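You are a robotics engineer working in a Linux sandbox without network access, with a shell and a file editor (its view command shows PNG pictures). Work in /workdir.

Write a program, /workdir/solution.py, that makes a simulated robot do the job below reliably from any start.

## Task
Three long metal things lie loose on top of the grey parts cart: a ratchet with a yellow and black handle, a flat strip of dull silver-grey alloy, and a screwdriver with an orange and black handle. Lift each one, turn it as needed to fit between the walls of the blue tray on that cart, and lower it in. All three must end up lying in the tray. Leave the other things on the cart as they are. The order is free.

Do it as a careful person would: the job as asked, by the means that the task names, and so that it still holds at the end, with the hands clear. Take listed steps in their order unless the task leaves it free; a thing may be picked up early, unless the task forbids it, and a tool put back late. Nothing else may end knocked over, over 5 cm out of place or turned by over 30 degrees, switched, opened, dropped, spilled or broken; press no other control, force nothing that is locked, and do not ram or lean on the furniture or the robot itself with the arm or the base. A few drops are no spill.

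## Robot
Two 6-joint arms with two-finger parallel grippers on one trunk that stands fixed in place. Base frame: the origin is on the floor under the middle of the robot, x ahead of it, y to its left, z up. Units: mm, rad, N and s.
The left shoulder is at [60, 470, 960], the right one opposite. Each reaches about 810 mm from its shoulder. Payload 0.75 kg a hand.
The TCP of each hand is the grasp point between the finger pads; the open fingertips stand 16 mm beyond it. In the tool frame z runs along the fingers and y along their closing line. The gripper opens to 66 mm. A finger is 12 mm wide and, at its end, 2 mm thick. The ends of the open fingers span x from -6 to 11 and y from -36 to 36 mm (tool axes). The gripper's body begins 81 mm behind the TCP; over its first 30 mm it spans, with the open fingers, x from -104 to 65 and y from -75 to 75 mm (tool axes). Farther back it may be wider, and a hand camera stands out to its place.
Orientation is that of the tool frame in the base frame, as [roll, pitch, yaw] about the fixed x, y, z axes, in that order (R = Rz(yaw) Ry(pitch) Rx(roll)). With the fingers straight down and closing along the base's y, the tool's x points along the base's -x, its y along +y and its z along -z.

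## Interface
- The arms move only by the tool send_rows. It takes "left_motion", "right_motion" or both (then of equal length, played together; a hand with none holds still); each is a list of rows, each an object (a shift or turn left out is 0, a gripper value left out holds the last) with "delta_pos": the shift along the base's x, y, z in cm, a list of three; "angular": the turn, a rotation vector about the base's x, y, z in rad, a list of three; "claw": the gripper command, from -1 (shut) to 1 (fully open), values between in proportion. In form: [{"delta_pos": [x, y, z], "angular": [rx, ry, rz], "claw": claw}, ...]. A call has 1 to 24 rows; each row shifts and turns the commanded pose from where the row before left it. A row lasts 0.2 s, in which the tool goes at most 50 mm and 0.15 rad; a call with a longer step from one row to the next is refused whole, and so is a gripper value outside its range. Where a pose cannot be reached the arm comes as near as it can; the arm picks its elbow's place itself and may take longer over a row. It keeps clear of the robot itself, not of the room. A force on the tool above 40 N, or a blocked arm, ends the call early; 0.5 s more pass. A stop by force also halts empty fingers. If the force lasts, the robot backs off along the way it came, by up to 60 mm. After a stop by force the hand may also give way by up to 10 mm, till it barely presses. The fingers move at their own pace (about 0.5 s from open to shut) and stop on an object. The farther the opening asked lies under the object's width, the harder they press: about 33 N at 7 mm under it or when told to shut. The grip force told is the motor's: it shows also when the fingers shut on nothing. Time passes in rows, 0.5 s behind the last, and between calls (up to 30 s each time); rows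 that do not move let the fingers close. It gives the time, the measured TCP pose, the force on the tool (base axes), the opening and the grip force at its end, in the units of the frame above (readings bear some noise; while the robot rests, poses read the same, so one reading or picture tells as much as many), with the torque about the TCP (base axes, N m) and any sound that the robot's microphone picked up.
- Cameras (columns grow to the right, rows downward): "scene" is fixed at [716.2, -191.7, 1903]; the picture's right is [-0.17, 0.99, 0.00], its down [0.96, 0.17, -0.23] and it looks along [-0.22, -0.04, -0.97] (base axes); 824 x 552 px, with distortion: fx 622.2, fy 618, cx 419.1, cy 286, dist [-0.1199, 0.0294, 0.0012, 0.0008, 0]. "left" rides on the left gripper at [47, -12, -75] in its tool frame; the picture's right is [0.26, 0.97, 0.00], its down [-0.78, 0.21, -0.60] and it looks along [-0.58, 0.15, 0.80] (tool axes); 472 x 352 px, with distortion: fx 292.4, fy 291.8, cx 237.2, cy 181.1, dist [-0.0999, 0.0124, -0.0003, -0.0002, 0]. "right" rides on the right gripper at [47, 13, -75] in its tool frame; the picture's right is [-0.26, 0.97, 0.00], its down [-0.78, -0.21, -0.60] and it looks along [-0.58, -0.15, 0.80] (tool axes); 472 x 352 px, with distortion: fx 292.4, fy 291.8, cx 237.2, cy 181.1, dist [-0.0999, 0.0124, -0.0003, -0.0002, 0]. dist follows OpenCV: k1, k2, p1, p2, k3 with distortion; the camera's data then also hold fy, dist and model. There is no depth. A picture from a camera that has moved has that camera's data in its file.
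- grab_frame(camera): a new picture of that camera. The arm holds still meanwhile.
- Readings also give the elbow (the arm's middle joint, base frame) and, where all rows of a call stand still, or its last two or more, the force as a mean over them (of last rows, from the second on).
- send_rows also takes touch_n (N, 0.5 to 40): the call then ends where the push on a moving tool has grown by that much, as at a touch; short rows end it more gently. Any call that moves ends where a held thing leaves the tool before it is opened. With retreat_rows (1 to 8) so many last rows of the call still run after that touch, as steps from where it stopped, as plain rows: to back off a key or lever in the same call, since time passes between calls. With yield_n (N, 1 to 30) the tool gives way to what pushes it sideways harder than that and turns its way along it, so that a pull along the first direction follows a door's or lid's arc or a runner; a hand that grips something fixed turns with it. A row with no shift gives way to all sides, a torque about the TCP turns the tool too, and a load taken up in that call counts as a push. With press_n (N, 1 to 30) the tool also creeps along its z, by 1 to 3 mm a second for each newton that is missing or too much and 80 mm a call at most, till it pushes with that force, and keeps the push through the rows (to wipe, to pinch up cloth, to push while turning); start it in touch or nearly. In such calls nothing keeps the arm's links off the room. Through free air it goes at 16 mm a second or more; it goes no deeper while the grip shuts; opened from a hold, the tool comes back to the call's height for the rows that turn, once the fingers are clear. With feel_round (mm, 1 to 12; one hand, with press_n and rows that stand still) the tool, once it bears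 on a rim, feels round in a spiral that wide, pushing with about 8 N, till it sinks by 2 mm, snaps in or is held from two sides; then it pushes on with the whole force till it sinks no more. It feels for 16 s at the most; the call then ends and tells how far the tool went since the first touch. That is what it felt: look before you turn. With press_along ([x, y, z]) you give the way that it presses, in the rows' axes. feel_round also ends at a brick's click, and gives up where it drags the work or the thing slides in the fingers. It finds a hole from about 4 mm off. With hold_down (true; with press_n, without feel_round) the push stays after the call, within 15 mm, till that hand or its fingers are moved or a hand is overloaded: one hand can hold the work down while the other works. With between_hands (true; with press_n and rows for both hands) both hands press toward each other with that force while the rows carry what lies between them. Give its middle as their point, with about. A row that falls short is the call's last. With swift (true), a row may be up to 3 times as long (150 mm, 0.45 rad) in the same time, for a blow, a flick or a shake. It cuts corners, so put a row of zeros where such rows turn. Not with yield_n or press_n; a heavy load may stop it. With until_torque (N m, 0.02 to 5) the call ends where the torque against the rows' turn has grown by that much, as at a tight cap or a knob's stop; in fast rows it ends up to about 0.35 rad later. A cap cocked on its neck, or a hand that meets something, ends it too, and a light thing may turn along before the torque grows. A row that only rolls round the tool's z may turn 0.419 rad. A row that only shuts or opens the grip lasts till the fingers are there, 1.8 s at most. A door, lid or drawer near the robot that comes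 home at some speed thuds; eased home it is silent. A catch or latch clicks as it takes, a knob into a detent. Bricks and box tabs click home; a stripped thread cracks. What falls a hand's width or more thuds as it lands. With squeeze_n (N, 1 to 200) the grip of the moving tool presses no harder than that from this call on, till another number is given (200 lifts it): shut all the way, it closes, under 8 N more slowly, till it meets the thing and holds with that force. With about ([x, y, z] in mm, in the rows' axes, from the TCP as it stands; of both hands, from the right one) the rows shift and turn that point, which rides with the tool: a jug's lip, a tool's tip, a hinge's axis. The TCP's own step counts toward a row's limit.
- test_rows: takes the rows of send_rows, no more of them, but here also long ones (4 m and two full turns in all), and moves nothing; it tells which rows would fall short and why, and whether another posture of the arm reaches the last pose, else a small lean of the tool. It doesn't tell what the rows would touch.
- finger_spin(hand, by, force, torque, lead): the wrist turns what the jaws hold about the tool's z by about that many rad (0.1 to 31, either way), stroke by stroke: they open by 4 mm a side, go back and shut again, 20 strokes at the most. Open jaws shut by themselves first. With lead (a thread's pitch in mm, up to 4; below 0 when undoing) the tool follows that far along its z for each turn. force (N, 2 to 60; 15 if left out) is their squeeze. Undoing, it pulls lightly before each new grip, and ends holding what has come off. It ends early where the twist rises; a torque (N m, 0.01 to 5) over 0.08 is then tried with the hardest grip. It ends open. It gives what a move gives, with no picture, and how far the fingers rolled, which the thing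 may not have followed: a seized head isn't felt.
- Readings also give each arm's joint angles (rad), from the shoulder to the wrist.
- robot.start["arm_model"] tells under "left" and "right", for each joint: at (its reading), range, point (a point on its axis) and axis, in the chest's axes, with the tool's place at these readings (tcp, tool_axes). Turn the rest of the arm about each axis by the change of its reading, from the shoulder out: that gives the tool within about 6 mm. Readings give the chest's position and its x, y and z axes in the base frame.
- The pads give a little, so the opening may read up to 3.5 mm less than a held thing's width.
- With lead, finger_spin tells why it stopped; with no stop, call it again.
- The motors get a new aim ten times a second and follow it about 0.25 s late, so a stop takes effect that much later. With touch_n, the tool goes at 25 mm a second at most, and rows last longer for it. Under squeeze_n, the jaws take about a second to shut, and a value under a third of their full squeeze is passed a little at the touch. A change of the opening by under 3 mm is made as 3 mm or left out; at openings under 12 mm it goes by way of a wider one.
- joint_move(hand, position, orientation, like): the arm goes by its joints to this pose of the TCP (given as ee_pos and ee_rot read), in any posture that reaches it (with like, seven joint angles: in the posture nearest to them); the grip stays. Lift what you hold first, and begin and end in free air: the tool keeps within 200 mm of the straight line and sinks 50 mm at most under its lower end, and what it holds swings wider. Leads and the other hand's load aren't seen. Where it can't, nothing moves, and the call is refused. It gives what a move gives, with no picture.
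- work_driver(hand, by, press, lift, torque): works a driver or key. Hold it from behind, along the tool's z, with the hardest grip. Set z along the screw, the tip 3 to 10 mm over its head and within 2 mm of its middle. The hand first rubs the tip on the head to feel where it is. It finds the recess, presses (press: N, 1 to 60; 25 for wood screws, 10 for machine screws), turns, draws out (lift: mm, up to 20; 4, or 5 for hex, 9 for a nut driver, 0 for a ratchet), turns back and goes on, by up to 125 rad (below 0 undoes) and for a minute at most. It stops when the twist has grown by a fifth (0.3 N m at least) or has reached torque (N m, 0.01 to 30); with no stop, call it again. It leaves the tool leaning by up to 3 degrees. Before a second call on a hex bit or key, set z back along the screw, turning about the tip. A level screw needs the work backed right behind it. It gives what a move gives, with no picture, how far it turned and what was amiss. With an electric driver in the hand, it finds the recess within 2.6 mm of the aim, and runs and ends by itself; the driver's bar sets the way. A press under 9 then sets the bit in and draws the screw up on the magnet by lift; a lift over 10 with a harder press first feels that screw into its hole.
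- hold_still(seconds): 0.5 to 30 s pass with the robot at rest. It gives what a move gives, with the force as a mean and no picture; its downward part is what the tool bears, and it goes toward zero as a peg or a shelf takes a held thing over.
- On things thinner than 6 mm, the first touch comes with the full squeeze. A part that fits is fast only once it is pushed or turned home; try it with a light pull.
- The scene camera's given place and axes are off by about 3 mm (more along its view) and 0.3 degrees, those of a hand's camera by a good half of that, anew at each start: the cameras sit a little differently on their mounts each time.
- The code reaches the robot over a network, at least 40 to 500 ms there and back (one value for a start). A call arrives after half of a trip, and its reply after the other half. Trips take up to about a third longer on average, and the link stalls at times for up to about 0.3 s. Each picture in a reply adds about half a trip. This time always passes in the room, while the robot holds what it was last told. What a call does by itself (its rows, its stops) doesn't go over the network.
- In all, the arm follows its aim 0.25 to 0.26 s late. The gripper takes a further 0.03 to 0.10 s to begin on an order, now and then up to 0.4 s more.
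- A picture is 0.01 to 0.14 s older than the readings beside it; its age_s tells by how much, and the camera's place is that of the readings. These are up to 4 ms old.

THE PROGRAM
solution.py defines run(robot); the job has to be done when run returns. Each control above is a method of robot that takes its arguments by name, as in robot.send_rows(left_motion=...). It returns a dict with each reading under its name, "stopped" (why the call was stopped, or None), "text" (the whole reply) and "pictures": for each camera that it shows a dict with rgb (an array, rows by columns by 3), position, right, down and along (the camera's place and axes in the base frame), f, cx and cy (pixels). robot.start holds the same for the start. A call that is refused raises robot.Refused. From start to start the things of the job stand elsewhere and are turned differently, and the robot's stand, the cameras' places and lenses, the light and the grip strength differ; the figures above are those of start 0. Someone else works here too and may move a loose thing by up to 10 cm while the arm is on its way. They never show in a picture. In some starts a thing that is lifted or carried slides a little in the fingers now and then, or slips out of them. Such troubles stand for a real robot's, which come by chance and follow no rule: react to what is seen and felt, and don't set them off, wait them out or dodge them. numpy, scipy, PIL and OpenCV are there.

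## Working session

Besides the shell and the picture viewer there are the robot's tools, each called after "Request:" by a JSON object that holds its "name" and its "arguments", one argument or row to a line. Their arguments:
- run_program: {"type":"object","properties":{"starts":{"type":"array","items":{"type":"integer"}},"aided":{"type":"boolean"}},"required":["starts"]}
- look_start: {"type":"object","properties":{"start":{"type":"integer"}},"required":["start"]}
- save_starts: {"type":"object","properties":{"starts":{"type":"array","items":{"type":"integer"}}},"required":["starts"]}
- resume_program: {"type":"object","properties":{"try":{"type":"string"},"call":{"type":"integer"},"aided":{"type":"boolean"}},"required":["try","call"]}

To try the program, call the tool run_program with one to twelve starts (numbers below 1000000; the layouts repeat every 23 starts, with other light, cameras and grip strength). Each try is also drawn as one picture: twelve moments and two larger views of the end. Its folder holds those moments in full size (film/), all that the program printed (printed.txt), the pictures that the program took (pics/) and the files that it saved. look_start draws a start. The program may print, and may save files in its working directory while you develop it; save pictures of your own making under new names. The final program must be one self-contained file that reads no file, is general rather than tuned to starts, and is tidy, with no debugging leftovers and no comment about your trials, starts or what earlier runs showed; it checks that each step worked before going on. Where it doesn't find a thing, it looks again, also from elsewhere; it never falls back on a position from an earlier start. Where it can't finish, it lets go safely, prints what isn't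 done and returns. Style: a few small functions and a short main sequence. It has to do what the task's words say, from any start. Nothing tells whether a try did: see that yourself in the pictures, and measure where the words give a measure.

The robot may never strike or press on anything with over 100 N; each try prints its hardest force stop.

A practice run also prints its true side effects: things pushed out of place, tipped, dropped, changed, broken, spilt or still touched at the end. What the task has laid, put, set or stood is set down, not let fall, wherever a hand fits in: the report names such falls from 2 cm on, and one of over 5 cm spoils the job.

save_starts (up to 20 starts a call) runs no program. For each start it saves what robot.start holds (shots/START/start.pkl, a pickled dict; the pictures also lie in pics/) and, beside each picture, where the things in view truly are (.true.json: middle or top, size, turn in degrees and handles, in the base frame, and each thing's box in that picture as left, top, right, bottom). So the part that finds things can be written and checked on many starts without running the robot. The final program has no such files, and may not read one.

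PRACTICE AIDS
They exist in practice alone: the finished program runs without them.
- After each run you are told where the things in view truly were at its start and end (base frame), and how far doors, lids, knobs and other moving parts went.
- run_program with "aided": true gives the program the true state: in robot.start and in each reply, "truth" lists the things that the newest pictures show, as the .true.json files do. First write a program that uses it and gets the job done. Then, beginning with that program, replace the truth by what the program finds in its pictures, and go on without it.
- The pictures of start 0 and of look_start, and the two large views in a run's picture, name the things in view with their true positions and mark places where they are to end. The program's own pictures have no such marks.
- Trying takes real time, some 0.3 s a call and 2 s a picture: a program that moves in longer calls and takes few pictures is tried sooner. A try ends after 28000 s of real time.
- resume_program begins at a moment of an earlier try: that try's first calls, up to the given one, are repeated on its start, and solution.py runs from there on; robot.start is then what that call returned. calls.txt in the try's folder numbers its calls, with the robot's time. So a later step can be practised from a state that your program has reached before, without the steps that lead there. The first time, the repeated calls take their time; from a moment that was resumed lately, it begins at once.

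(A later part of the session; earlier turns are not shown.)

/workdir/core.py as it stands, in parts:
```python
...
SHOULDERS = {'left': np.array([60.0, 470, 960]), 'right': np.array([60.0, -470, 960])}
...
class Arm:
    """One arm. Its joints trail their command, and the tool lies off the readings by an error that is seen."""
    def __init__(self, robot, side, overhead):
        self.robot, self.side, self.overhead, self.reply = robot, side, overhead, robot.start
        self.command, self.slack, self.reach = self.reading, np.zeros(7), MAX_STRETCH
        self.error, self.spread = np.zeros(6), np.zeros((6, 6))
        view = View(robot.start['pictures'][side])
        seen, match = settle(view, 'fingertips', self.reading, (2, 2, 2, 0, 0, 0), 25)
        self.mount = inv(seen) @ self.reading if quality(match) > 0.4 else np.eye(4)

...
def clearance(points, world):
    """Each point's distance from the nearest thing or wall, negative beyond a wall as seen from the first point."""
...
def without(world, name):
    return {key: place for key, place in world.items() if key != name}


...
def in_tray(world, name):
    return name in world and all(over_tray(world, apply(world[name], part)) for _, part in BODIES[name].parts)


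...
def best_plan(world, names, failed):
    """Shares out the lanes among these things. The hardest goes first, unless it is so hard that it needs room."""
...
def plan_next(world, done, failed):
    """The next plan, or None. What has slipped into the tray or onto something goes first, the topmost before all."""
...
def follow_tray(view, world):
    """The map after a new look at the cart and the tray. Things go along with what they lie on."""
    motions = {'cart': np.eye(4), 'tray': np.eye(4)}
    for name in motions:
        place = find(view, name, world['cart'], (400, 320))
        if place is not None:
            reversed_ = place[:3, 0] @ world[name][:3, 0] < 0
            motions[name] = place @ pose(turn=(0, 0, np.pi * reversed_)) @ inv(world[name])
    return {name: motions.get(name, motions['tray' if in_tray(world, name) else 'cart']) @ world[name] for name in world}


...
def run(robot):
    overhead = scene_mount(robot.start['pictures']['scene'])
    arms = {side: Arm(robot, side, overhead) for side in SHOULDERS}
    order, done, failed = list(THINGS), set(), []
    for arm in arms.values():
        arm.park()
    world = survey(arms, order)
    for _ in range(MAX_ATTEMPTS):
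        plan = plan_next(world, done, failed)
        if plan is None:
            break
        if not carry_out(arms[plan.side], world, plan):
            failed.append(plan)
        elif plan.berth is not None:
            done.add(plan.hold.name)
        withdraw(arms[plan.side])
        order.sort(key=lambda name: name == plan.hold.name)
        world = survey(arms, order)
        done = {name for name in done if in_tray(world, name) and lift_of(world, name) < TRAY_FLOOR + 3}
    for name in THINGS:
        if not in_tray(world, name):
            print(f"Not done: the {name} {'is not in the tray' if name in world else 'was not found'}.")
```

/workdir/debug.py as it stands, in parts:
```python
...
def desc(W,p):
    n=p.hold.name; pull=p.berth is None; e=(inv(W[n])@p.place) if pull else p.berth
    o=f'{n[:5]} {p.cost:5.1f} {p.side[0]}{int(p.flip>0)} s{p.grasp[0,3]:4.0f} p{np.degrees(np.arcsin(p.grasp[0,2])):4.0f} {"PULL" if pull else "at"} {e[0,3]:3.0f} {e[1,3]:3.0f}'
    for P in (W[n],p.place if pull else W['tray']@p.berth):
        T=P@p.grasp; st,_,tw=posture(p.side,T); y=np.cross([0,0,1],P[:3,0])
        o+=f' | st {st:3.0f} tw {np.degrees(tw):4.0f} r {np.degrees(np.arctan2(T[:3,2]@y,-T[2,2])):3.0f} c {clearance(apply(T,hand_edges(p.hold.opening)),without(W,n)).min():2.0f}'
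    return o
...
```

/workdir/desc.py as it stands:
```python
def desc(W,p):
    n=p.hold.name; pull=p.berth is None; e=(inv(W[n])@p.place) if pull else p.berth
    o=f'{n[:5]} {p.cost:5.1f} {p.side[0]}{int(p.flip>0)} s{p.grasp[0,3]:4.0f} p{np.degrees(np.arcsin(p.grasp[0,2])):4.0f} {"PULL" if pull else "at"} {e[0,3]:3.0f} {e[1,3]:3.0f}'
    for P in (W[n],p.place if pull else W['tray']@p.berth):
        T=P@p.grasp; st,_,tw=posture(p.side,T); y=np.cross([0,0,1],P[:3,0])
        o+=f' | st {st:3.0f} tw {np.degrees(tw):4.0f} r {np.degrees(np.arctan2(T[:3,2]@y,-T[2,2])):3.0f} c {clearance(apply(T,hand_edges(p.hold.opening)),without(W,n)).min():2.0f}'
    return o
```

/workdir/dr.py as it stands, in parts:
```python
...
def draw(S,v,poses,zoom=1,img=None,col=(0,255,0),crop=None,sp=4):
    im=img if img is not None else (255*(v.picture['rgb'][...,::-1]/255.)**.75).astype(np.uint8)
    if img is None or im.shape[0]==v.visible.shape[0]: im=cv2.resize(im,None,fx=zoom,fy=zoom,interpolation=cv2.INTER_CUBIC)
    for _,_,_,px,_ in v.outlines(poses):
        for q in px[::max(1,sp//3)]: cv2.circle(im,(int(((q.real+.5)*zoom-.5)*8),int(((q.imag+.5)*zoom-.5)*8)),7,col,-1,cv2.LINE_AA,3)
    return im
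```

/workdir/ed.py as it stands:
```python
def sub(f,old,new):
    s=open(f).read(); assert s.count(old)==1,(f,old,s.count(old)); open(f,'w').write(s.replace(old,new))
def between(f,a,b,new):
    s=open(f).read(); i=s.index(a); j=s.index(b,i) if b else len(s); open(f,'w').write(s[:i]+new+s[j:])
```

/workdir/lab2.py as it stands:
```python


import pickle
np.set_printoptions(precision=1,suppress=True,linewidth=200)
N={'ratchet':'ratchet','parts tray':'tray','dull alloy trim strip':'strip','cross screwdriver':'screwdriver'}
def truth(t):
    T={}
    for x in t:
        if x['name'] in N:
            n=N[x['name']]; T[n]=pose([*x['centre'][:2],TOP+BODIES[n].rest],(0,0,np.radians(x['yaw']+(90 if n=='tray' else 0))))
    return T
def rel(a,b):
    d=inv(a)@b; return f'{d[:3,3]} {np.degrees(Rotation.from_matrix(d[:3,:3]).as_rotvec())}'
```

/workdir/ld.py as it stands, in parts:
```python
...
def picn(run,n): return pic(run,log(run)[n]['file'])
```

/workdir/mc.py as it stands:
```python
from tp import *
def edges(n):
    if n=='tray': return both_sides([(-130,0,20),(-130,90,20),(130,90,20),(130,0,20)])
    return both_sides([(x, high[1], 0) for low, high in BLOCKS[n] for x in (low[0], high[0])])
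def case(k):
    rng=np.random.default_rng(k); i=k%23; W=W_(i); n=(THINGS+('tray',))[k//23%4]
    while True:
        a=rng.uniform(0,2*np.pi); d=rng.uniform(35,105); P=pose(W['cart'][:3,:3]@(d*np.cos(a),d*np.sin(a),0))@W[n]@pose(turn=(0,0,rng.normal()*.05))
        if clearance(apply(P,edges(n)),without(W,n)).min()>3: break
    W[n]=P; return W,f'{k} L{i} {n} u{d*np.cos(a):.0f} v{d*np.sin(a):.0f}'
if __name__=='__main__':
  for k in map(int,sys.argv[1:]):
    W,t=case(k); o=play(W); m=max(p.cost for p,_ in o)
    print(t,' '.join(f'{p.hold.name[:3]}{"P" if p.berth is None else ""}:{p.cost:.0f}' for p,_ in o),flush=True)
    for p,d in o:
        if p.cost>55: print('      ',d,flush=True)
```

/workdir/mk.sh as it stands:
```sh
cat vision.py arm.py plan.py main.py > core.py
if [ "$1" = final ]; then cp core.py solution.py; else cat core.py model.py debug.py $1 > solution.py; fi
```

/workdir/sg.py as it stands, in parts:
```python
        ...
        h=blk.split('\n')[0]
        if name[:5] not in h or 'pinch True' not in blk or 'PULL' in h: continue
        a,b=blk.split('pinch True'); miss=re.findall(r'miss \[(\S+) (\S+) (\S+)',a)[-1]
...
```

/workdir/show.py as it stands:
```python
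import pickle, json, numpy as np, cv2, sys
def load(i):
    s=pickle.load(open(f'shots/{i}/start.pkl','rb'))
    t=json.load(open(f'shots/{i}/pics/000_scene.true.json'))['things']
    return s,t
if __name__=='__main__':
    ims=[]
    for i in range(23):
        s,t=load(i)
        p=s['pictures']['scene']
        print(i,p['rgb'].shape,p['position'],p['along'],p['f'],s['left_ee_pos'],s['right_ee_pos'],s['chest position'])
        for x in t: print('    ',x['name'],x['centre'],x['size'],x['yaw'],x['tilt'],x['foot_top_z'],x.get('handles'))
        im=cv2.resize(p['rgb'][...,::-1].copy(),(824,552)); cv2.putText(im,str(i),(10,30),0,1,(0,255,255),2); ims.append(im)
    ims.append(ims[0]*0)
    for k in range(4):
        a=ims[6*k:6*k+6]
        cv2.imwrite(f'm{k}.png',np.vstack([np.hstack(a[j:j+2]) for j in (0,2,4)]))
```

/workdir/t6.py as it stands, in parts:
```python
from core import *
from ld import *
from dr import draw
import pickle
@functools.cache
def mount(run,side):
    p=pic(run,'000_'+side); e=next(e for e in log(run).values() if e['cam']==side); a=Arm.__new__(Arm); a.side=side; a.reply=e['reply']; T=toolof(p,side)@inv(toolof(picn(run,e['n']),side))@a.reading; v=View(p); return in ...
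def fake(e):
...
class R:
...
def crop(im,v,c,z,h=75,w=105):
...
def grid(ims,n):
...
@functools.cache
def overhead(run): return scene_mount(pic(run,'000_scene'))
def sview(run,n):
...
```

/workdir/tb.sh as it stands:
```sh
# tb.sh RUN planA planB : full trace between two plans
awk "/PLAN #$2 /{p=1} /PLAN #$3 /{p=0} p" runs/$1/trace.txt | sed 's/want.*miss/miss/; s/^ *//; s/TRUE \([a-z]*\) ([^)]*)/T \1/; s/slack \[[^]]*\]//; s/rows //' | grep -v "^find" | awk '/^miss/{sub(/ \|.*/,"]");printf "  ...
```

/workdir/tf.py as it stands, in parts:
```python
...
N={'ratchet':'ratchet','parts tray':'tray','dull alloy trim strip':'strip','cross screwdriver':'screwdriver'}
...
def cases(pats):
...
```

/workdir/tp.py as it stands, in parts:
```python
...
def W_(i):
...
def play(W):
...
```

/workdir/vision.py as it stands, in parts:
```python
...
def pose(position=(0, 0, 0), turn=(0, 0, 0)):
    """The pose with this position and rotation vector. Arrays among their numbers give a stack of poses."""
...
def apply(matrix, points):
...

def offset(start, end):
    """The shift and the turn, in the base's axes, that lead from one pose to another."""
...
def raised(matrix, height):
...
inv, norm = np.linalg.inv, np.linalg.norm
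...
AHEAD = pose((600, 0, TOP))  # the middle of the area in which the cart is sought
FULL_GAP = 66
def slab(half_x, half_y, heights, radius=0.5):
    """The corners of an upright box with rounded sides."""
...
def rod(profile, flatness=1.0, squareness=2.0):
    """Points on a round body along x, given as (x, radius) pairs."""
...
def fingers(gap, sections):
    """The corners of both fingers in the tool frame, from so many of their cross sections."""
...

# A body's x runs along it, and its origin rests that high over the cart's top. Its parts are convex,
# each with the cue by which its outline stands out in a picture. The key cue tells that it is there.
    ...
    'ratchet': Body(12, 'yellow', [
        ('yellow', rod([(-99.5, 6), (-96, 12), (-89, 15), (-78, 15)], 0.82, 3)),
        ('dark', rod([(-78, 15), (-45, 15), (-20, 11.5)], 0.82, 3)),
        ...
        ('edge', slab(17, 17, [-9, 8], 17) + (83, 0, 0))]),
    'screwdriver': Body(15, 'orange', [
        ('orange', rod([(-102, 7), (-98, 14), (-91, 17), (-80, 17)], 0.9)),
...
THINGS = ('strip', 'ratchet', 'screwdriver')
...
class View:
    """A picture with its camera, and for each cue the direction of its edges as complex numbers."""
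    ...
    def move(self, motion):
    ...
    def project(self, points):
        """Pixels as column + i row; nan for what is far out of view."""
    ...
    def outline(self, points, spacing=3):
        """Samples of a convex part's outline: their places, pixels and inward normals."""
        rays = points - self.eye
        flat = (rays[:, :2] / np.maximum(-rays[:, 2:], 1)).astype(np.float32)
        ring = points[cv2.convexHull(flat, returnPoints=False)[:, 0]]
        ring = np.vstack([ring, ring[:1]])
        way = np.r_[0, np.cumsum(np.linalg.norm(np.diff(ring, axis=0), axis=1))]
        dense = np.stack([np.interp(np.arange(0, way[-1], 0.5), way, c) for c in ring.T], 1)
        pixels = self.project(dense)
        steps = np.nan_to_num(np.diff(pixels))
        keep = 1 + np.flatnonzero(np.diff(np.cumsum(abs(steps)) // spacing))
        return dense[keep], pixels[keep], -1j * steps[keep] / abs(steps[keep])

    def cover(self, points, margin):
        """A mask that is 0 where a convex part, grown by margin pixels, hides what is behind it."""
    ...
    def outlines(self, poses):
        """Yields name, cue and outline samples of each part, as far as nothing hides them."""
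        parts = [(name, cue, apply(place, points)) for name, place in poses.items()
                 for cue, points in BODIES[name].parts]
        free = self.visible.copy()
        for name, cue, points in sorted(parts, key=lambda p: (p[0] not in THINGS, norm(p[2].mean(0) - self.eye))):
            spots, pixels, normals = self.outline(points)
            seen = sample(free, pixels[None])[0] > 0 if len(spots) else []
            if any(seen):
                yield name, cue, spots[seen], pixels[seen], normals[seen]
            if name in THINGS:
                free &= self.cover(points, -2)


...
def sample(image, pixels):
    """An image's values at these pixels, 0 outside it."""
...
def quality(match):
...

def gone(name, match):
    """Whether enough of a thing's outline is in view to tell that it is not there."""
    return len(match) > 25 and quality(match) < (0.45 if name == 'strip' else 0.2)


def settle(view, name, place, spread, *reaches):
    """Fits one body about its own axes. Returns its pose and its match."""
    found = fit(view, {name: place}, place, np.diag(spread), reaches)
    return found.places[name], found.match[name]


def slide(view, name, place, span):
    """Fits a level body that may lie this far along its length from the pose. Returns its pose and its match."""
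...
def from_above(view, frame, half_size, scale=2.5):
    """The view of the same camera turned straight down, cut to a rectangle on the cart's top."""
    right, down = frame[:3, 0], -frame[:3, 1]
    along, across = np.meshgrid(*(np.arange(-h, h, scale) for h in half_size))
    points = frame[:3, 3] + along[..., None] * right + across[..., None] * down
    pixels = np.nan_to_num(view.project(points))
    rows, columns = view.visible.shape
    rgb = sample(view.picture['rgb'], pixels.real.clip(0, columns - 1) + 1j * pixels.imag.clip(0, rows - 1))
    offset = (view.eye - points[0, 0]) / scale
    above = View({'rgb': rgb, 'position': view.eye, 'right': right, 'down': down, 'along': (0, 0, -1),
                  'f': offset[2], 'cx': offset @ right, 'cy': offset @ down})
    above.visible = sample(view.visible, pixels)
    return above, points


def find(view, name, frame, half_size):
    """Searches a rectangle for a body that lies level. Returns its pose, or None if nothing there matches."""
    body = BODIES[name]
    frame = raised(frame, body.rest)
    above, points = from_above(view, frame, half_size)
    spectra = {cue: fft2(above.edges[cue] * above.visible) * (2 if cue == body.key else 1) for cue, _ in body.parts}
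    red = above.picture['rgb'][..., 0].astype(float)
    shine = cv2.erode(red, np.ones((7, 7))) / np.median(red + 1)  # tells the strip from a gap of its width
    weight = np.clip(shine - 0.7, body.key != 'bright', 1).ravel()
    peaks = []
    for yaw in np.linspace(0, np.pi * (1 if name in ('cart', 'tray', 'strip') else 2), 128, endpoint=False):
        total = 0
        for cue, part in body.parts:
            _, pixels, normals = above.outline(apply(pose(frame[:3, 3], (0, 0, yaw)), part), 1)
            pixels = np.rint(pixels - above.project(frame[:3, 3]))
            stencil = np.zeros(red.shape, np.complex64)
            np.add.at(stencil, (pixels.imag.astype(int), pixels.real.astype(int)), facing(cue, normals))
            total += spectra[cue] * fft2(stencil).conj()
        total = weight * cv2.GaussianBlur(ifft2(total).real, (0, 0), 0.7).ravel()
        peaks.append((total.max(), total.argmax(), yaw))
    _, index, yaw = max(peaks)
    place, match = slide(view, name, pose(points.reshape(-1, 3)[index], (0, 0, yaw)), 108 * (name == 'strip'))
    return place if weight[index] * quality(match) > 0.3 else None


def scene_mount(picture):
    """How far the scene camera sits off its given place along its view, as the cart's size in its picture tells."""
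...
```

View /workdir/r.png

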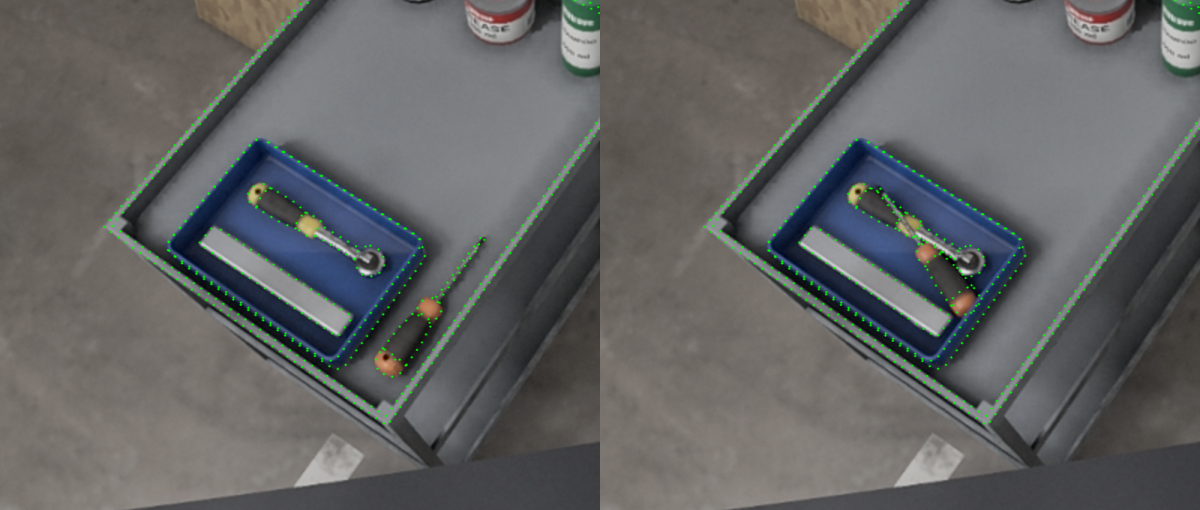

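```bash
cd /workdir && export OMP_NUM_THREADS=1; cat > tq.py <<'E'
"""qualities on saved starts / last survey frames"""
import sys,warnings; warnings.simplefilter('ignore')
from tf import *
from multiprocessing import Pool
def job(c):
    if isinstance(c,int):
        s,t=load(c); p=s['pictures']['scene']; v=View(p); M=scene_mount(p); v.move(M); T={N[x['name']]:x['centre'] for x in t if x['name'] in N}
        class RR: start=s
        ft=' '.join(f"{quality(settle(View(s['pictures'][k]),'fingertips',Arm(RR,k,M).reading,(2,2,2,0,0,0),25)[1]):.2f}" for k in SHOULDERS)
    else:
        n,e=[x for x in log(c).items() if x[1]['cam']=='scene'][-1]; v=sview(c,n); T=e['truth']; M=overhead(c); ft=''
    F={'cart':find(v,'cart',AHEAD,(500,600))}
    for n in ('tray',)+THINGS: F[n]=find(v,n,F['cart'],(320,240))
    return f'{c} {M[2,3]:3.0f} '+' '.join(n[:3]+(' NONE' if p is None else f' {quality(slide(v,n,p,0)[1]):.2f}'+(f'/{norm(p[:2,3]-T[n][:2]):.0f}' if n in T else '')) for n,p in F.items())+' '+ft
if __name__=='__main__':
    C=list(range(int(sys.argv[2]),int(sys.argv[3]))) if sys.argv[1]=='s' else [d[5:] for d in sorted(glob.glob('runs/*')) if d[5:8] in sys.argv[1:]]
    print('\n'.join(Pool(2).map(job,C,1)))
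E
python tq.py s 200 220; python tq.py 018 020 022 | sed 's/_start/ /'
```

```text
200   3 car 0.71 tra 0.87/6 str 0.91/5 rat 0.69/6 scr 0.77/6 0.62 0.57
201   2 car 0.89 tra 0.86/4 str 0.82/5 rat 0.70/3 scr 0.75/5 0.58 0.57
202  -2 car 0.80 tra 0.83/5 str 0.66/3 rat 0.77/4 scr 0.79/6 0.61 0.54
203   6 car 0.83 tra 0.86/5 str 0.88/6 rat 0.79/8 scr 0.81/4 0.57 0.58
204  -1 car 0.83 tra 0.87/7 str 0.84/7 rat 0.79/8 scr 0.77/6 0.63 0.51
205   2 car 0.83 tra 0.88/2 str 0.71/2 rat 0.62/4 scr 0.67/2 0.51 0.57
206  -3 car 0.78 tra 0.81/8 str 0.90/9 rat 0.81/8 scr 0.85/7 0.61 0.55
207  -0 car 0.87 tra 0.80/3 str 0.84/2 rat 0.72/3 scr 0.74/5 0.61 0.59
208  -6 car 0.89 tra 0.83/3 str 0.87/3 rat 0.70/2 scr 0.75/4 0.58 0.60
209   4 car 0.82 tra 0.81/6 str 0.80/6 rat 0.64/3 scr 0.70/6 0.56 0.59
210 -10 car 0.85 tra 0.80/9 str 0.81/9 rat 0.60/4 scr 0.68/10 0.61 0.62
211  -3 car 0.88 tra 0.82/6 str 0.81/6 rat 0.72/4 scr 0.76/8 0.55 0.58
212   3 car 0.85 tra 0.81/4 str 0.92/4 rat 0.68/8 scr 0.72/3 0.61 0.55
213   7 car 0.81 tra 0.82/4 str 0.71/3 rat 0.79/4 scr 0.81/3 0.60 0.57
214  -9 car 0.79 tra 0.84/7 str 0.82/7 rat 0.75/7 scr 0.80/6 0.60 0.56
215  -2 car 0.91 tra 0.82/6 str 0.81/5 rat 0.67/6 scr 0.78/7 0.61 0.55
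216   3 car 0.81 tra 0.82/3 str 0.77/3 rat 0.72/2 scr 0.75/3 0.58 0.61
217   2 car 0.91 tra 0.88/6 str 0.88/7 rat 0.73/4 scr 0.82/8 0.58 0.52
218   1 car 0.82 tra 0.84/1 str 0.93/2 rat 0.76/3 scr 0.81/2 0.58 0.54
219  -2 car 0.83 tra 0.88/2 str 0.87/2 rat 0.67/2 scr 0.73/3 0.62 0.58
018 32   8 car 0.83 tra 0.86/4 str 0.92/5 rat 0.56/3 scr 0.79/6 
018 34   2 car 0.85 tra 0.68/4 str 0.91/5 rat 0.59/4 scr 0.76/3 
018 35   3 car 0.89 tra 0.86/7 str 0.89/6 rat 0.53/9 scr 0.78/6 
018 36   1 car 0.81 tra 0.87/4 str 0.92/6 rat 0.54/4 scr 0.61/8 
018 38   1 car 0.90 tra 0.82/2 str 0.88/3 rat 0.43/5 scr 0.56/1 
018 39  -1 car 0.89 tra 0.80/8 str 0.89/9 rat 0.45/6 scr 0.66/9 
018 40  -0 car 0.89 tra 0.85/4 str 0.88/4 rat 0.53/3 scr 0.60/5 
018 41   2 car 0.79 tra 0.83/7 str 0.92/7 rat 0.51/4 scr 0.66/5 
018 42   4 car 0.83 tra 0.80/4 str 0.93/5 rat 0.61/4 scr 0.67/7 
018 44  -0 car 0.92 tra 0.86/2 str 0.94/3 rat 0.73/3 scr 0.79/5 
018 45   3 car 0.83 tra 0.84/7 str 0.90/8 rat 0.51/6 scr 0.57/7 
018 46  -2 car 0.86 tra 0.75/2 str 0.92/2 rat 0.63/5 scr 0.50/4 
020 47   8 car 0.84 tra 0.86/5 str 0.61/1 rat 0.64/6 scr 0.66/2 
020 48  -1 car 0.82 tra 0.83/6 str 0.93/9 rat 0.44/12 scr 0.56/8 
020 49   1 car 0.82 tra 0.79/9 str 0.93/10 rat 0.61/13 scr 0.67/12 
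020 50   3 car 0.84 tra 0.86/4 str 0.95/4 rat 0.36/4 scr 0.74/6 
022 52   6 car 0.81 tra 0.80/3 str 0.89/3 rat 0.67/6 scr 0.66/5 
022 53   8 car 0.72 tra 0.82/1 str 0.91/0 rat 0.47/2 scr 0.64/2 
022 54   2 car 0.84 tra 0.79/5 str 0.88/6 rat 0.51/6 scr 0.61/5 
022 55   1 car 0.92 tra 0.91/5 str 0.95/6 rat 0.58/4 scr 0.62/7 
022 56  -3 car 0.83 tra 0.89/4 str 0.90/6 rat 0.70/8 scr 0.62/5 
022 57   1 car 0.88 tra 0.72/1 str 0.92/3 rat 0.68/4 scr 0.67/2 
022 58   2 car 0.83 tra 0.84/6 str 0.93/6 rat 0.67/6 scr 0.62/7 
022 60   0 car 0.83 tra 0.79/3 str 0.92/4 rat 0.60/4 scr 0.73/6 
022 61  -3 car 0.80 tra 0.82/1 str 0.88/1 rat 0.51/2 scr 0.71/2 
022 62   2 car 0.79 tra 0.86/4 str 0.83/5 rat 0.49/5 scr 0.62/7 
022 63  12 car 0.83 tra 0.85/3 str 0.90/3 rat 0.56/3 scr 0.50/5 
022 64   6 car 0.89 tra 0.79/6 str 0.92/4 rat 0.50/3 scr 0.75/7 
```

```bash
cd /workdir && export OMP_NUM_THREADS=1; cat > tw.py <<'E'
import sys,warnings; warnings.simplefilter('ignore')
from tf import *
from multiprocessing import Pool
def job(c):
    tag,p,T0=c; v=View(p); v.move(scene_mount(p)); cart=find(v,'cart',AHEAD,(500,600)); S=find(v,'strip',cart,(320,240))
    above,points=from_above(v,raised(cart,7),(320,240)); red=above.picture['rgb'][...,0].astype(float); shine=cv2.erode(red,np.ones((7,7)))/np.median(red+1)
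    w=[sample(shine,above.project(apply(S,[(x,0,0)]))[None])[0,0]-.7 for x in (-40,0,40)]
    return round(w[1],2),round(min(w),2),round(quality(slide(v,'strip',S,0)[1]),2),tag
if __name__=='__main__':
    C=[c for c in cases(['shots','018','020','022']) if c[1]['rgb'].shape[1]>500]+[(i,load(i)[0]['pictures']['scene'],0) for i in range(200,220)]
    o=Pool(2).map(job,C); print(len(o)); print(*[' '.join(map(str,x)) for x in sorted(o,key=lambda x:x[0])[:10]],sep='\n'); print(*[' '.join(map(str,x)) for x in sorted(o,key=lambda x:x[2])[:4]],sep='\n')
E
python tw.py
```

```text
197
-0.29 -0.38 0.61 020_47#204
-0.28 -0.4 0.61 020_47#165
-0.26 -0.39 0.63 020_47#140
0.57 0.53 0.83 022_62#247
0.59 0.57 0.9 018_32#293
0.6 0.58 0.91 018_32#270
0.6 0.6 0.94 020_48#180
0.61 0.57 0.91 018_32#199
0.61 0.58 0.9 018_32#321
0.61 0.61 0.93 020_48#143
-0.28 -0.4 0.61 020_47#165
-0.29 -0.38 0.61 020_47#204
-0.26 -0.39 0.63 020_47#140
1.39 1.34 0.66 shot13
```

```bash
cd /workdir && export OMP_NUM_THREADS=1; python - <<'E'
from ed import *
between('vision.py',"# A body's x runs","        ('yellow', rod([(-99.5",'''# A body's x runs along it, and its origin rests that high over the cart's top. Its parts are convex, each with the
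# cue by which its outline stands out in a picture. It counts as seen if the outlines of its key cue match well enough.
Body = namedtuple('Body', 'rest key enough parts')
BODIES = {
    'fingertips': Body(0, 'dark', 0.4, [('dark', finger) for finger in fingers(FULL_GAP, 2)]),
    'cart': Body(0, 'dark', 0.3, [('dark', slab(292.4, 212.5, [32])), ('edge', slab(300, 220, [32]))]),
    'tray': Body(0, 'blue', 0.3, [('blue', slab(130, 90, [44], 12)), ('blue', slab(129.5, 89.5, [2, 44], 12))]),
    'strip': Body(7, 'bright', 0.45, [('bright', slab(109, 14.7, [6.5]))]),
    'ratchet': Body(12, 'yellow', 0.2, [
''')
sub('vision.py',"Body(15, 'orange', [","Body(15, 'orange', 0.2, [")
between('vision.py',"def gone(","def settle(",'''def seen(name, match):
    return quality(match) > BODIES[name].enough


def gone(name, match):
    """Whether enough of a thing's outline is in view to tell that it is not there."""
    return len(match) > 25 and not seen(name, match)


''')
sub('vision.py',"weight[index] * quality(match) > 0.3","weight[index] > 0.4 and seen(name, match)")
sub('vision.py',"""            seen = sample(free, pixels[None])[0] > 0 if len(spots) else []
            if any(seen):
                yield name, cue, spots[seen], pixels[seen], normals[seen]""","""            shown = sample(free, pixels[None])[0] > 0 if len(spots) else []
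            if any(shown):
                yield name, cue, spots[shown], pixels[shown], normals[shown]""")
sub('vision.py',"""    offset = (view.eye - points[0, 0]) / scale""","""    eye = (view.eye - points[0, 0]) / scale""")
sub('vision.py',"'f': offset[2], 'cx': offset @ right, 'cy': offset @ down","'f': eye[2], 'cx': eye @ right, 'cy': eye @ down")
sub('vision.py',"np.linalg.norm(np.diff(ring","norm(np.diff(ring")
sub('arm.py',"""        seen, match = settle(view, 'fingertips', self.reading, (2, 2, 2, 0, 0, 0), 25)
        self.mount = inv(seen) @ self.reading if quality(match) > 0.4 else np.eye(4)""","""        tips, match = settle(view, 'fingertips', self.reading, (2, 2, 2, 0, 0, 0), 25)
        self.mount = inv(tips) @ self.reading if seen('fingertips', match) else np.eye(4)""")
sub('main.py',"""        if not in_tray(world, name):
            print(f"Not done: the {name} {'is not in the tray' if name in world else 'was not found'}.")""","""        if name not in done:
            print(f"Not done: the {name} was not {'laid down in the tray' if name in world else 'found'}.")""")
sub('main.py',"""    return {name: motions.get(name, motions['tray' if in_tray(world, name) else 'cart']) @ world[name] for name in world}""","""    return {name: motions.get(name, motions['tray' if in_tray(world, name) else 'cart']) @ place
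            for name, place in world.items()}""")
E
sh mk.sh; awk 'length>120' core.py; python -c "import core"; cat tp.py | head -30; (python mc.py $(seq 200 2 290) > a.txt &  python mc.py $(seq 201 2 291) > b.txt; wait); cat a.txt b.txt | grep -c '^[0-9]'; cat a.txt b.txt | grep -B1 '^   ' | grep -v '^--' | cut -c1-125
```

```text
exec(open('vision.py').read()+open('arm.py').read()+open('plan.py').read()+open('lab2.py').read())
from show import load
import time,sys
def W_(i):
    W=truth(load(i)[1]); W['cart']=W['tray']@pose((0,-190,0),(0,0,-np.pi/2)); return W
exec(open('desc.py').read())
def play(W):
    names=list(THINGS); out=[]
    for _ in range(6):
        if not names: break
        p=plan_next(W,names,[]); out.append((p,desc(W,p))); n=p.hold.name
        if p.berth is None: W[n]=p.place
        else:
            b=p.berth; W[n]=W['tray']@pose(b[:3,3],(0,0,np.arctan2(b[1,0],b[0,0]))); names.remove(n)
    return out
if __name__=='__main__':
  for i in map(int,sys.argv[1:]):
    t0=time.time(); o=play(W_(i)); print(i,f'{time.time()-t0:.1f}s')
    for p,d in o: print('   ',d,flush=True)
0Traceback (most recent call last):
  File "/workdir/mc.py", line 13, in <module>
    W,t=case(k); o=play(W); m=max(p.cost for p,_ in o)
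                   ~~~~^^^
  File "/workdir/tp.py", line 11, in play
    p=plan_next(W,names,[]); out.append((p,desc(W,p))); n=p.hold.name
                                           ~~~~^^^^^
  File "<string>", line 2, in desc
AttributeError: 'NoneType' object has no attribute 'hold'
Traceback (most recent call last):
  File "/workdir/mc.py", line 13, in <module>
    W,t=case(k); o=play(W); m=max(p.cost for p,_ in o)
                   ~~~~^^^
  File "/workdir/tp.py", line 11, in play
    p=plan_next(W,names,[]); out.append((p,desc(W,p))); n=p.hold.name
                                           ~~~~^^^^^
  File "<string>", line 2, in desc
AttributeError: 'NoneType' object has no attribute 'hold'
```

```bash
cd /workdir && export OMP_NUM_THREADS=1; python - <<'E'
from ed import *
sub('tp.py',"def play(W):","def play(W,hook=None):")
sub('tp.py',"p=plan_next(W,names,[]); out","p=plan_next(W,set(THINGS)-set(names),[])\n        if hook and hook(W,p): p=plan_next(W,set(THINGS)-set(names),[p]); hook=None\n        if p is None: p=best_plan(W,names,[]); out.append((p,desc(W,p))); break\n        out")
between('mc.py',"def case(k):",None,'''def case(k):
    rng=np.random.default_rng(k); i=k%23; W=W_(i); n=(THINGS+('tray',))[k//23%4]; tag=[]
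    def hook(W,p):
        if n not in('tray',p.hold.name): return False
        while True:
            a=rng.uniform(0,2*np.pi); d=rng.uniform(30,100); P=pose(W['cart'][:3,:3]@(d*np.cos(a),d*np.sin(a),0))@W[n]@pose(turn=(0,0,rng.normal()*.03))
            if clearance(apply(P,edges(n)),without(W,n)).min()>3: break
        W[n]=P; tag.append(f'{k} L{i} {n[:5]} u{d*np.cos(a):.0f} v{d*np.sin(a):.0f}'); return True
    o=play(W,hook); return o,tag[0]
if __name__=='__main__':
  for k in map(int,sys.argv[1:]):
    o,t=case(k)
    print(t,' '.join(f'{p.hold.name[:3]}{"P" if p.berth is None else ""}:{p.cost:.0f}' for p,_ in o),flush=True)
    for p,d in o:
        if p.cost>75: print('      ',d,flush=True)
''')
E
time (python mc.py $(seq 200 2 290) > a.txt &  python mc.py $(seq 201 2 291) > b.txt; wait); cat a.txt b.txt | grep -c '^[0-9]'; cat a.txt b.txt | grep -B1 '^   ' | grep -v '^--' | tr -s ' '| cut -c1-125
```

```text
92
204 L20 strip u92 v7 scr:22 rat:7 strP:85 str:28
 strip 84.8 l0 s -92 p 32 PULL -97 -4 | st 563 tw -16 r 7 c -1 | st 469 tw -23 r 7 c 2
254 L1 tray u30 v64 scr:15 rat:36 str:290
 strip 290.3 l0 s -49 p 16 at -3 -53 | st 575 tw 5 r 28 c -7 | st 580 tw -133 r 45 c -2
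258 L5 tray u19 v-24 ratP:44 rat:22 str:3 scrP:126 scr:107
 screw 126.1 r0 s 64 p -14 PULL 0 -8 | st 542 tw -80 r 10 c 1 | st 535 tw -79 r 10 c 1
 screw 107.1 l0 s -41 p -5 at -2 1 | st 545 tw 17 r 7 c -5 | st 555 tw 86 r 6 c 4
262 L9 tray u15 v60 ratP:28 rat:14 scr:6 str:174
 strip 173.7 l1 s -13 p 28 at -8 -2 | st 469 tw -155 r 30 c -4 | st 555 tw -76 r 2 c 6
266 L13 tray u17 v60 scr:13 ratP:95 rat:21 str:125
 ratch 95.1 l0 s -69 p 39 PULL -76 12 | st 574 tw -102 r 15 c -3 | st 572 tw -109 r 15 c -3
 strip 125.5 l1 s 24 p 13 at -8 -47 | st 545 tw -139 r 36 c -2 | st 483 tw 125 r 27 c -0
268 L15 tray u32 v18 scr:5 rat:4 str:161
 strip 161.5 l1 s -58 p 28 at 5 3 | st 573 tw 142 r -12 c -5 | st 564 tw -66 r -22 c -1
270 L17 tray u-5 v39 rat:7 scr:4 str:286
 strip 285.7 l1 s 60 p 39 at -5 41 | st 580 tw 156 r -8 c -10 | st 558 tw -73 r 3 c 2
276 L0 strip u24 v-21 scr:11 rat:11 strP:113 str:40
 strip 112.9 l1 s -96 p 19 PULL -36 19 | st 570 tw 141 r -14 c -3 | st 551 tw 136 r -14 c -4
280 L4 strip u81 v-1 scr:19 rat:9 strP:176 str:88
 strip 176.2 l0 s -96 p 31 PULL -95 -4 | st 569 tw -27 r -1 c -1 | st 479 tw -42 r -1 c 0
 strip 87.8 l0 s -50 p 17 at 7 -55 | st 570 tw -25 r -5 c 2 | st 571 tw 116 r -31 c -2
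286 L10 strip u51 v-18 scr:32 rat:16 strP:221 str:66
 strip 220.9 l1 s -94 p 34 PULL -69 21 | st 572 tw 145 r -19 c -4 | st 518 tw 129 r -19 c -5
288 L12 strip u79 v-20 scr:19 rat:9 strP:173 str:49
 strip 173.3 l1 s -91 p 38 PULL -101 11 | st 575 tw 140 r -16 c -4 | st 492 tw 116 r -16 c -6
290 L14 strip u66 v-16 scr:9 rat:9 strP:139 str:35
 strip 139.1 l1 s -94 p 26 PULL -64 18 | st 569 tw 155 r -16 c -3 | st 514 tw 143 r -16 c -4
205 L21 strip u91 v-19 scr:16 rat:3 strP:152 str:38
 strip 152.3 l1 s -97 p 30 PULL -109 19 | st 572 tw 150 r -18 c -3 | st 478 tw 128 r -18 c -5
255 L2 tray u28 v45 ratP:38 rat:19 scr:3 str:477
 strip 476.8 l1 s -14 p 10 at -14 -15 | st 529 tw -159 r 43 c -12 | st 506 tw 69 r 21 c -1
257 L4 tray u29 v37 rat:13 scr:14 strP:504
 strip 504.1 l0 s-103 p 15 PULL -28 11 | st 537 tw -24 r -1 c -5 | st 514 tw -28 r -1 c -7
259 L6 tray u21 v22 scr:1 str:82 rat:156
 strip 82.4 l0 s -53 p 4 at 1 -45 | st 553 tw -33 r -13 c -4 | st 520 tw 96 r -15 c 14
 ratch 156.2 l0 s 31 p -2 at -2 -2 | st 576 tw -90 r 25 c -7 | st 454 tw -89 r 22 c 8
263 L10 tray u29 v-16 strP:46 str:27 rat:25 scrP:86 scr:65
 screw 86.0 r1 s 44 p 3 PULL -36 -4 | st 503 tw 93 r 9 c 4 | st 498 tw 89 r 9 c 4
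265 L12 tray u41 v41 rat:24 scr:10 strP:438
 strip 438.1 l0 s -94 p 11 PULL -40 8 | st 566 tw -24 r 0 c -7 | st 533 tw -27 r 0 c -7
267 L14 tray u21 v31 scr:3 rat:2 str:343
 strip 342.8 l0 s -46 p 25 at 7 -7 | st 574 tw -31 r -23 c -10 | st 569 tw 114 r -22 c 2
269 L16 tray u15 v67 ratP:40 rat:19 scr:15 str:93
 strip 93.2 l0 s -17 p 10 at 0 -2 | st 529 tw 7 r 24 c -1 | st 566 tw 96 r 2 c 2
271 L18 tray u0 v43 rat:7 scr:1 str:218
 strip 218.3 l1 s 63 p 35 at -5 48 | st 574 tw 135 r -7 c -9 | st 497 tw -88 r 11 c 4
273 L20 tray u5 v45 rat:22 scr:8 str:615
 strip 615.0 l1 s 7 p 27 at 6 -2 | st 569 tw -166 r 37 c -16 | st 554 tw 57 r 23 c -3
275 L22 tray u28 v17 scr:6 rat:5 str:79
 strip 78.8 l0 s -45 p 11 at 0 -1 | st 568 tw -23 r -12 c -3 | st 561 tw 107 r -15 c 2
277 L1 strip u34 v18 scr:12 rat:2 str:114
 strip 113.8 l0 s -59 p 25 at 4 -5 | st 571 tw 0 r 24 c -1 | st 566 tw -116 r 22 c 2
283 L7 strip u74 v0 scr:13 rat:32 strP:90 str:38
 strip 90.0 l1 s -96 p 32 PULL -88 2 | st 568 tw 140 r -1 c 1 | st 494 tw 124 r -1 c -1
287 L11 strip u61 v4 scr:23 rat:7 strP:115 str:61
 strip 115.4 l1 s -96 p 33 PULL -84 -5 | st 568 tw 147 r 2 c 0 | st 489 tw 133 r 2 c 0
291 L15 strip u26 v-21 scr:14 rat:3 strP:117 str:42
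 strip 117.2 l1 s -97 p 24 PULL -49 15 | st 569 tw 143 r -17 c -2 | st 535 tw 134 r -17 c -3
real	8m51.464s
user	17m8.479s
sys	0m0.197s
```

```bash
cd /workdir && export OMP_NUM_THREADS=1; cat > ds.py <<'E'
import glob,pickle,numpy as np
O=[]
for d in sorted(x for x in glob.glob('runs/*') if x[5:8]>='012'):
    try: L=[e for e in pickle.load(open(d+'/log.pkl','rb')) if 'cam' in e and 'truth' in e]
    except Exception: continue
    if not L or 'tray' not in L[0]['truth']: continue
    y=np.exp(-1j*np.radians(L[0]['truth']['tray'][3]))
    for a,b in zip(L,L[1:]):
        if b['stage']!='pinch': continue
        for n,v in b['truth'].items():
            if n in a['truth']:
                w=complex(*np.subtract(v[:2],a['truth'][n][:2]))*y
                if abs(w)>20: O.append(f"{n[:5]} u{w.real:.0f} v{w.imag:.0f} yaw{v[3]-a['truth'][n][3]:.0f} {d[5:8]}/{d[14:]}")
print(*sorted(O),sep='; ')
E
python ds.py
```

```text
ratch u-12 v-68 yaw1 014/31; ratch u-12 v-83 yaw1 022/58; ratch u-23 v-53 yaw3 022/55; ratch u-3 v47 yaw1 012/13; ratch u-8 v-80 yaw1 018/36; ratch u13 v-54 yaw-2 018/46; ratch u6 v50 yaw-1 012/13; screw u-28 v11 yaw-1 012/13; screw u-29 v11 yaw0 022/61; screw u28 v-12 yaw0 018/42; screw u30 v-6 yaw0 021/47; screw u53 v16 yaw0 022/62; screw u54 v21 yaw2 014/33; strip u-52 v11 yaw-1 020/47; strip u26 v-15 yaw0 014/29; strip u55 v11 yaw0 022/53; strip u57 v-18 yaw0 018/38; strip u93 v2 yaw0 014/37; tray u24 v-1 yaw0 022/64; tray u30 v-2 yaw0 013/19; tray u38 v-4 yaw0 022/57
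```

```bash
cd /workdir && export OMP_NUM_THREADS=1; sed -i 's/(-130,0,20),(-130,90,20),(130,90,20),(130,0,20)/(-130,0,5),(-130,90,5),(130,90,5),(130,0,5)/' mc.py; cat > fp.py <<'E'
"""what find returns when the thing is painted out"""
import sys,warnings; warnings.simplefilter('ignore')
from tf import *
from multiprocessing import Pool
def job(c):
    s,t=load(c); p=s['pictures']['scene']; v=View(p); M=scene_mount(p); v.move(M)
    cart=find(v,'cart',AHEAD,(500,600)); tray=find(v,'tray',cart,(320,240)); o=[]
    for n in THINGS:
        P=find(v,n,cart,(320,240)); m=1-v.cover(apply(P,np.vstack([q for _,q in BODIES[n].parts])[::3]),4)
        w=View({**p,'rgb':cv2.inpaint(np.ascontiguousarray(p['rgb']),m,3,cv2.INPAINT_TELEA)}); w.move(M); Q=find(w,n,cart,(320,240))
        if Q is not None: o.append(f'{n[:3]} q{quality(slide(w,n,Q,0)[1]):.2f} d{norm((Q-tray)[:2,3]):.0f}')
    return f'{c} '+' '.join(o)
if __name__=='__main__': print(Pool(2).map(job,range(200,220),1))
E
python fp.py
```

```text
['200 str q0.49 d129', '201 str q0.51 d402', '202 ', '203 str q0.49 d129', '204 ', '205 str q0.48 d142', '206 ', '207 str q0.62 d149', '208 str q0.46 d150', '209 str q0.53 d154', '210 str q0.49 d152', '211 str q0.49 d131', '212 ', '213 scr q0.24 d521', '214 ', '215 str q0.55 d158', '216 ', '217 str q0.49 d121', '218 str q0.49 d139', '219 ']
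```

```bash
cd /workdir && export OMP_NUM_THREADS=1; python - <<'E'
import glob,re,collections
Q=collections.defaultdict(list)
for d in sorted(glob.glob('runs/*')):
    if d[5:8]<'017': continue
    st=None
    for l in open(d+'/trace.txt'):
        if l.startswith('PLAN'): st=l.split()[2][:3]
        if 'pinch True' in l or 'pinch False' in l: st=None
        m=st and 'locate' in l and re.search(st+r' ([\d.]+)/(\d+)',l)
        if m and int(m[2])>25: Q[st].append(float(m[1]))
for k,q in Q.items(): print(k,len(q),sorted(q)[:14])
from ed import *
sub('vision.py',"""    shine = cv2.erode(red, np.ones((7, 7))) / np.median(red + 1)  # tells the strip from a gap of its width
    weight = np.clip(shine - 0.7, body.key != 'bright', 1).ravel()
""","""    shine = cv2.erode(red, np.ones((7, 7))).ravel() / np.median(red + 1)  # tells the strip from a gap of its width
    weight = 1.5 * np.clip(shine - 0.7, 0, 1) if name == 'strip' else np.ones(red.size)
""")
sub('vision.py',"weight[index] > 0.4 and seen(name, match)","seen(name, weight[index] * match)")
sub('vision.py',"Body(15, 'orange', 0.2, [","Body(15, 'orange', 0.28, [")
sub('plan.py',"55, 300","55, 500")
E
sh mk.sh; python fp.py
```

```text
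str 257 [0.26, 0.28, 0.31, 0.36, 0.41, 0.45, 0.45, 0.47, 0.48, 0.48, 0.49, 0.51, 0.52, 0.52]
scr 160 [0.0, 0.0, 0.0, 0.06, 0.32, 0.42, 0.43, 0.43, 0.47, 0.5, 0.5, 0.51, 0.53, 0.54]
rat 190 [0.0, 0.0, 0.01, 0.23, 0.23, 0.29, 0.36, 0.37, 0.38, 0.4, 0.42, 0.42, 0.42, 0.44]
['200 str q0.49 d129', '201 str q0.51 d402', '202 str q0.46 d135', '203 str q0.49 d129', '204 str q0.32 d448', '205 str q0.48 d142', '206 ', '207 str q0.62 d149', '208 str q0.46 d150', '209 str q0.53 d154', '210 str q0.49 d152', '211 str q0.49 d131', '212 ', '213 str q0.42 d468', '214 ', '215 str q0.55 d158', '216 str q0.40 d466', '217 str q0.49 d121', '218 str q0.49 d139', '219 ']
```

```bash
cd /workdir && export OMP_NUM_THREADS=1; python - <<'E'
import warnings; warnings.simplefilter('ignore')
from tf import *
ims=[]
for c in (200,201,207,213,215,216):
    s,t=load(c); p=s['pictures']['scene']; v=View(p); M=scene_mount(p); v.move(M); n='strip'
    cart=find(v,'cart',AHEAD,(500,600)); P=find(v,n,cart,(320,240)); m=1-v.cover(apply(P,np.vstack([q for _,q in BODIES[n].parts])[::3]),4)
    w=View({**p,'rgb':cv2.inpaint(np.ascontiguousarray(p['rgb']),m,3,cv2.INPAINT_TELEA)}); w.move(M); Q=find(w,n,cart,(320,240))
    ims.append(crop(draw(None,w,{n:Q},1,sp=4),w,cart[:3,3],1,180,200))
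grid(ims,3)
E
```

```text
(no output)
```

View /workdir/r.png

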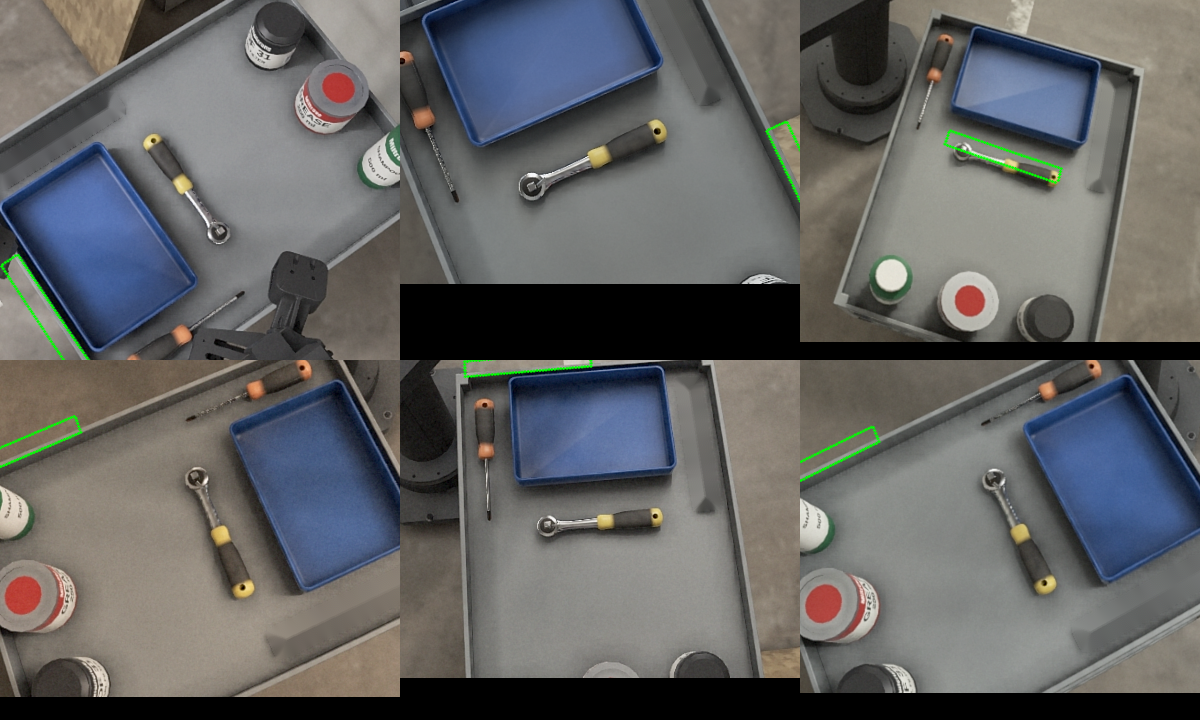

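```bash
cd /workdir && export OMP_NUM_THREADS=1; python - <<'E'
from ed import *
sub('vision.py',"weight = 1.5 * np.clip(","weight = np.clip(")
sub('vision.py',"seen(name, weight[index] * match)","weight[index] > 0.4 and seen(name, match)")
sub('vision.py',"'orange', 0.28, [","'orange', 0.3, [")
sub('vision.py',"'yellow', 0.2, [","'yellow', 0.22, [")
sub('vision.py',"'bright', 0.45, [","'bright', 0.55, [")
sub('vision.py',"and not seen(name, match)","and quality(match) < 0.8 * BODIES[name].enough")
E
sh mk.sh; python fp.py; cat > tw2.py <<'E'
import sys,warnings; warnings.simplefilter('ignore')
from tf import *
from multiprocessing import Pool
def job(r):
    v=View(pic(r,'000_scene')); v.move(overhead(r)); cart=find(v,'cart',AHEAD,(500,600)); S=find(v,'strip',cart,(320,240))
    return (0 if S is None else round(float(quality(slide(v,'strip',S,0)[1])),2),r)
if __name__=='__main__':
    R_={d.split('start')[1]:d[5:] for d in sorted(glob.glob('runs/*')) if glob.glob(d+'/pics/000_scene.png')}
    print(sorted(Pool(2).map(job,list(R_.values()),1))[:8])
E
python tw2.py
```

```text
['200 ', '201 ', '202 ', '203 ', '204 ', '205 ', '206 ', '207 str q0.62 d149', '208 ', '209 ', '210 ', '211 ', '212 ', '213 ', '214 ', '215 str q0.55 d158', '216 ', '217 ', '218 ', '219 ']
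[(0.66, '013_start13'), (0.66, '022_start52'), (0.69, '018_start41'), (0.69, '022_start54'), (0.7, '009_start5'), (0.7, '009_start8'), (0.71, '022_start61'), (0.72, '022_start53')]
```

```bash
cd /workdir && export OMP_NUM_THREADS=1; python - <<'E'
import warnings; warnings.simplefilter('ignore')
from tf import *
ims=[]
for r,n in (('013_start13',0),('022_start52',0),('022_start54',0),('022_start53',18),('018_start38',24),('022_start62',181)):
    v=View(picn(r,n) if n else pic(r,'000_scene')); v.move(overhead(r)); cart=find(v,'cart',AHEAD,(500,600)); S=find(v,'strip',cart,(320,240))
    print(r,quality(slide(v,'strip',S,0)[1]))
    ims.append(crop(draw(None,v,{'strip':S},2,sp=12),v,S[:3,3],2,80,100))
grid(ims,3)
E
```

```text
013_start13 0.663836456104721
022_start52 0.659737334482569
022_start54 0.6928857776725845
022_start53 0.8003324520737307
018_start38 0.8254231567295554
022_start62 0.9094110018591491
```

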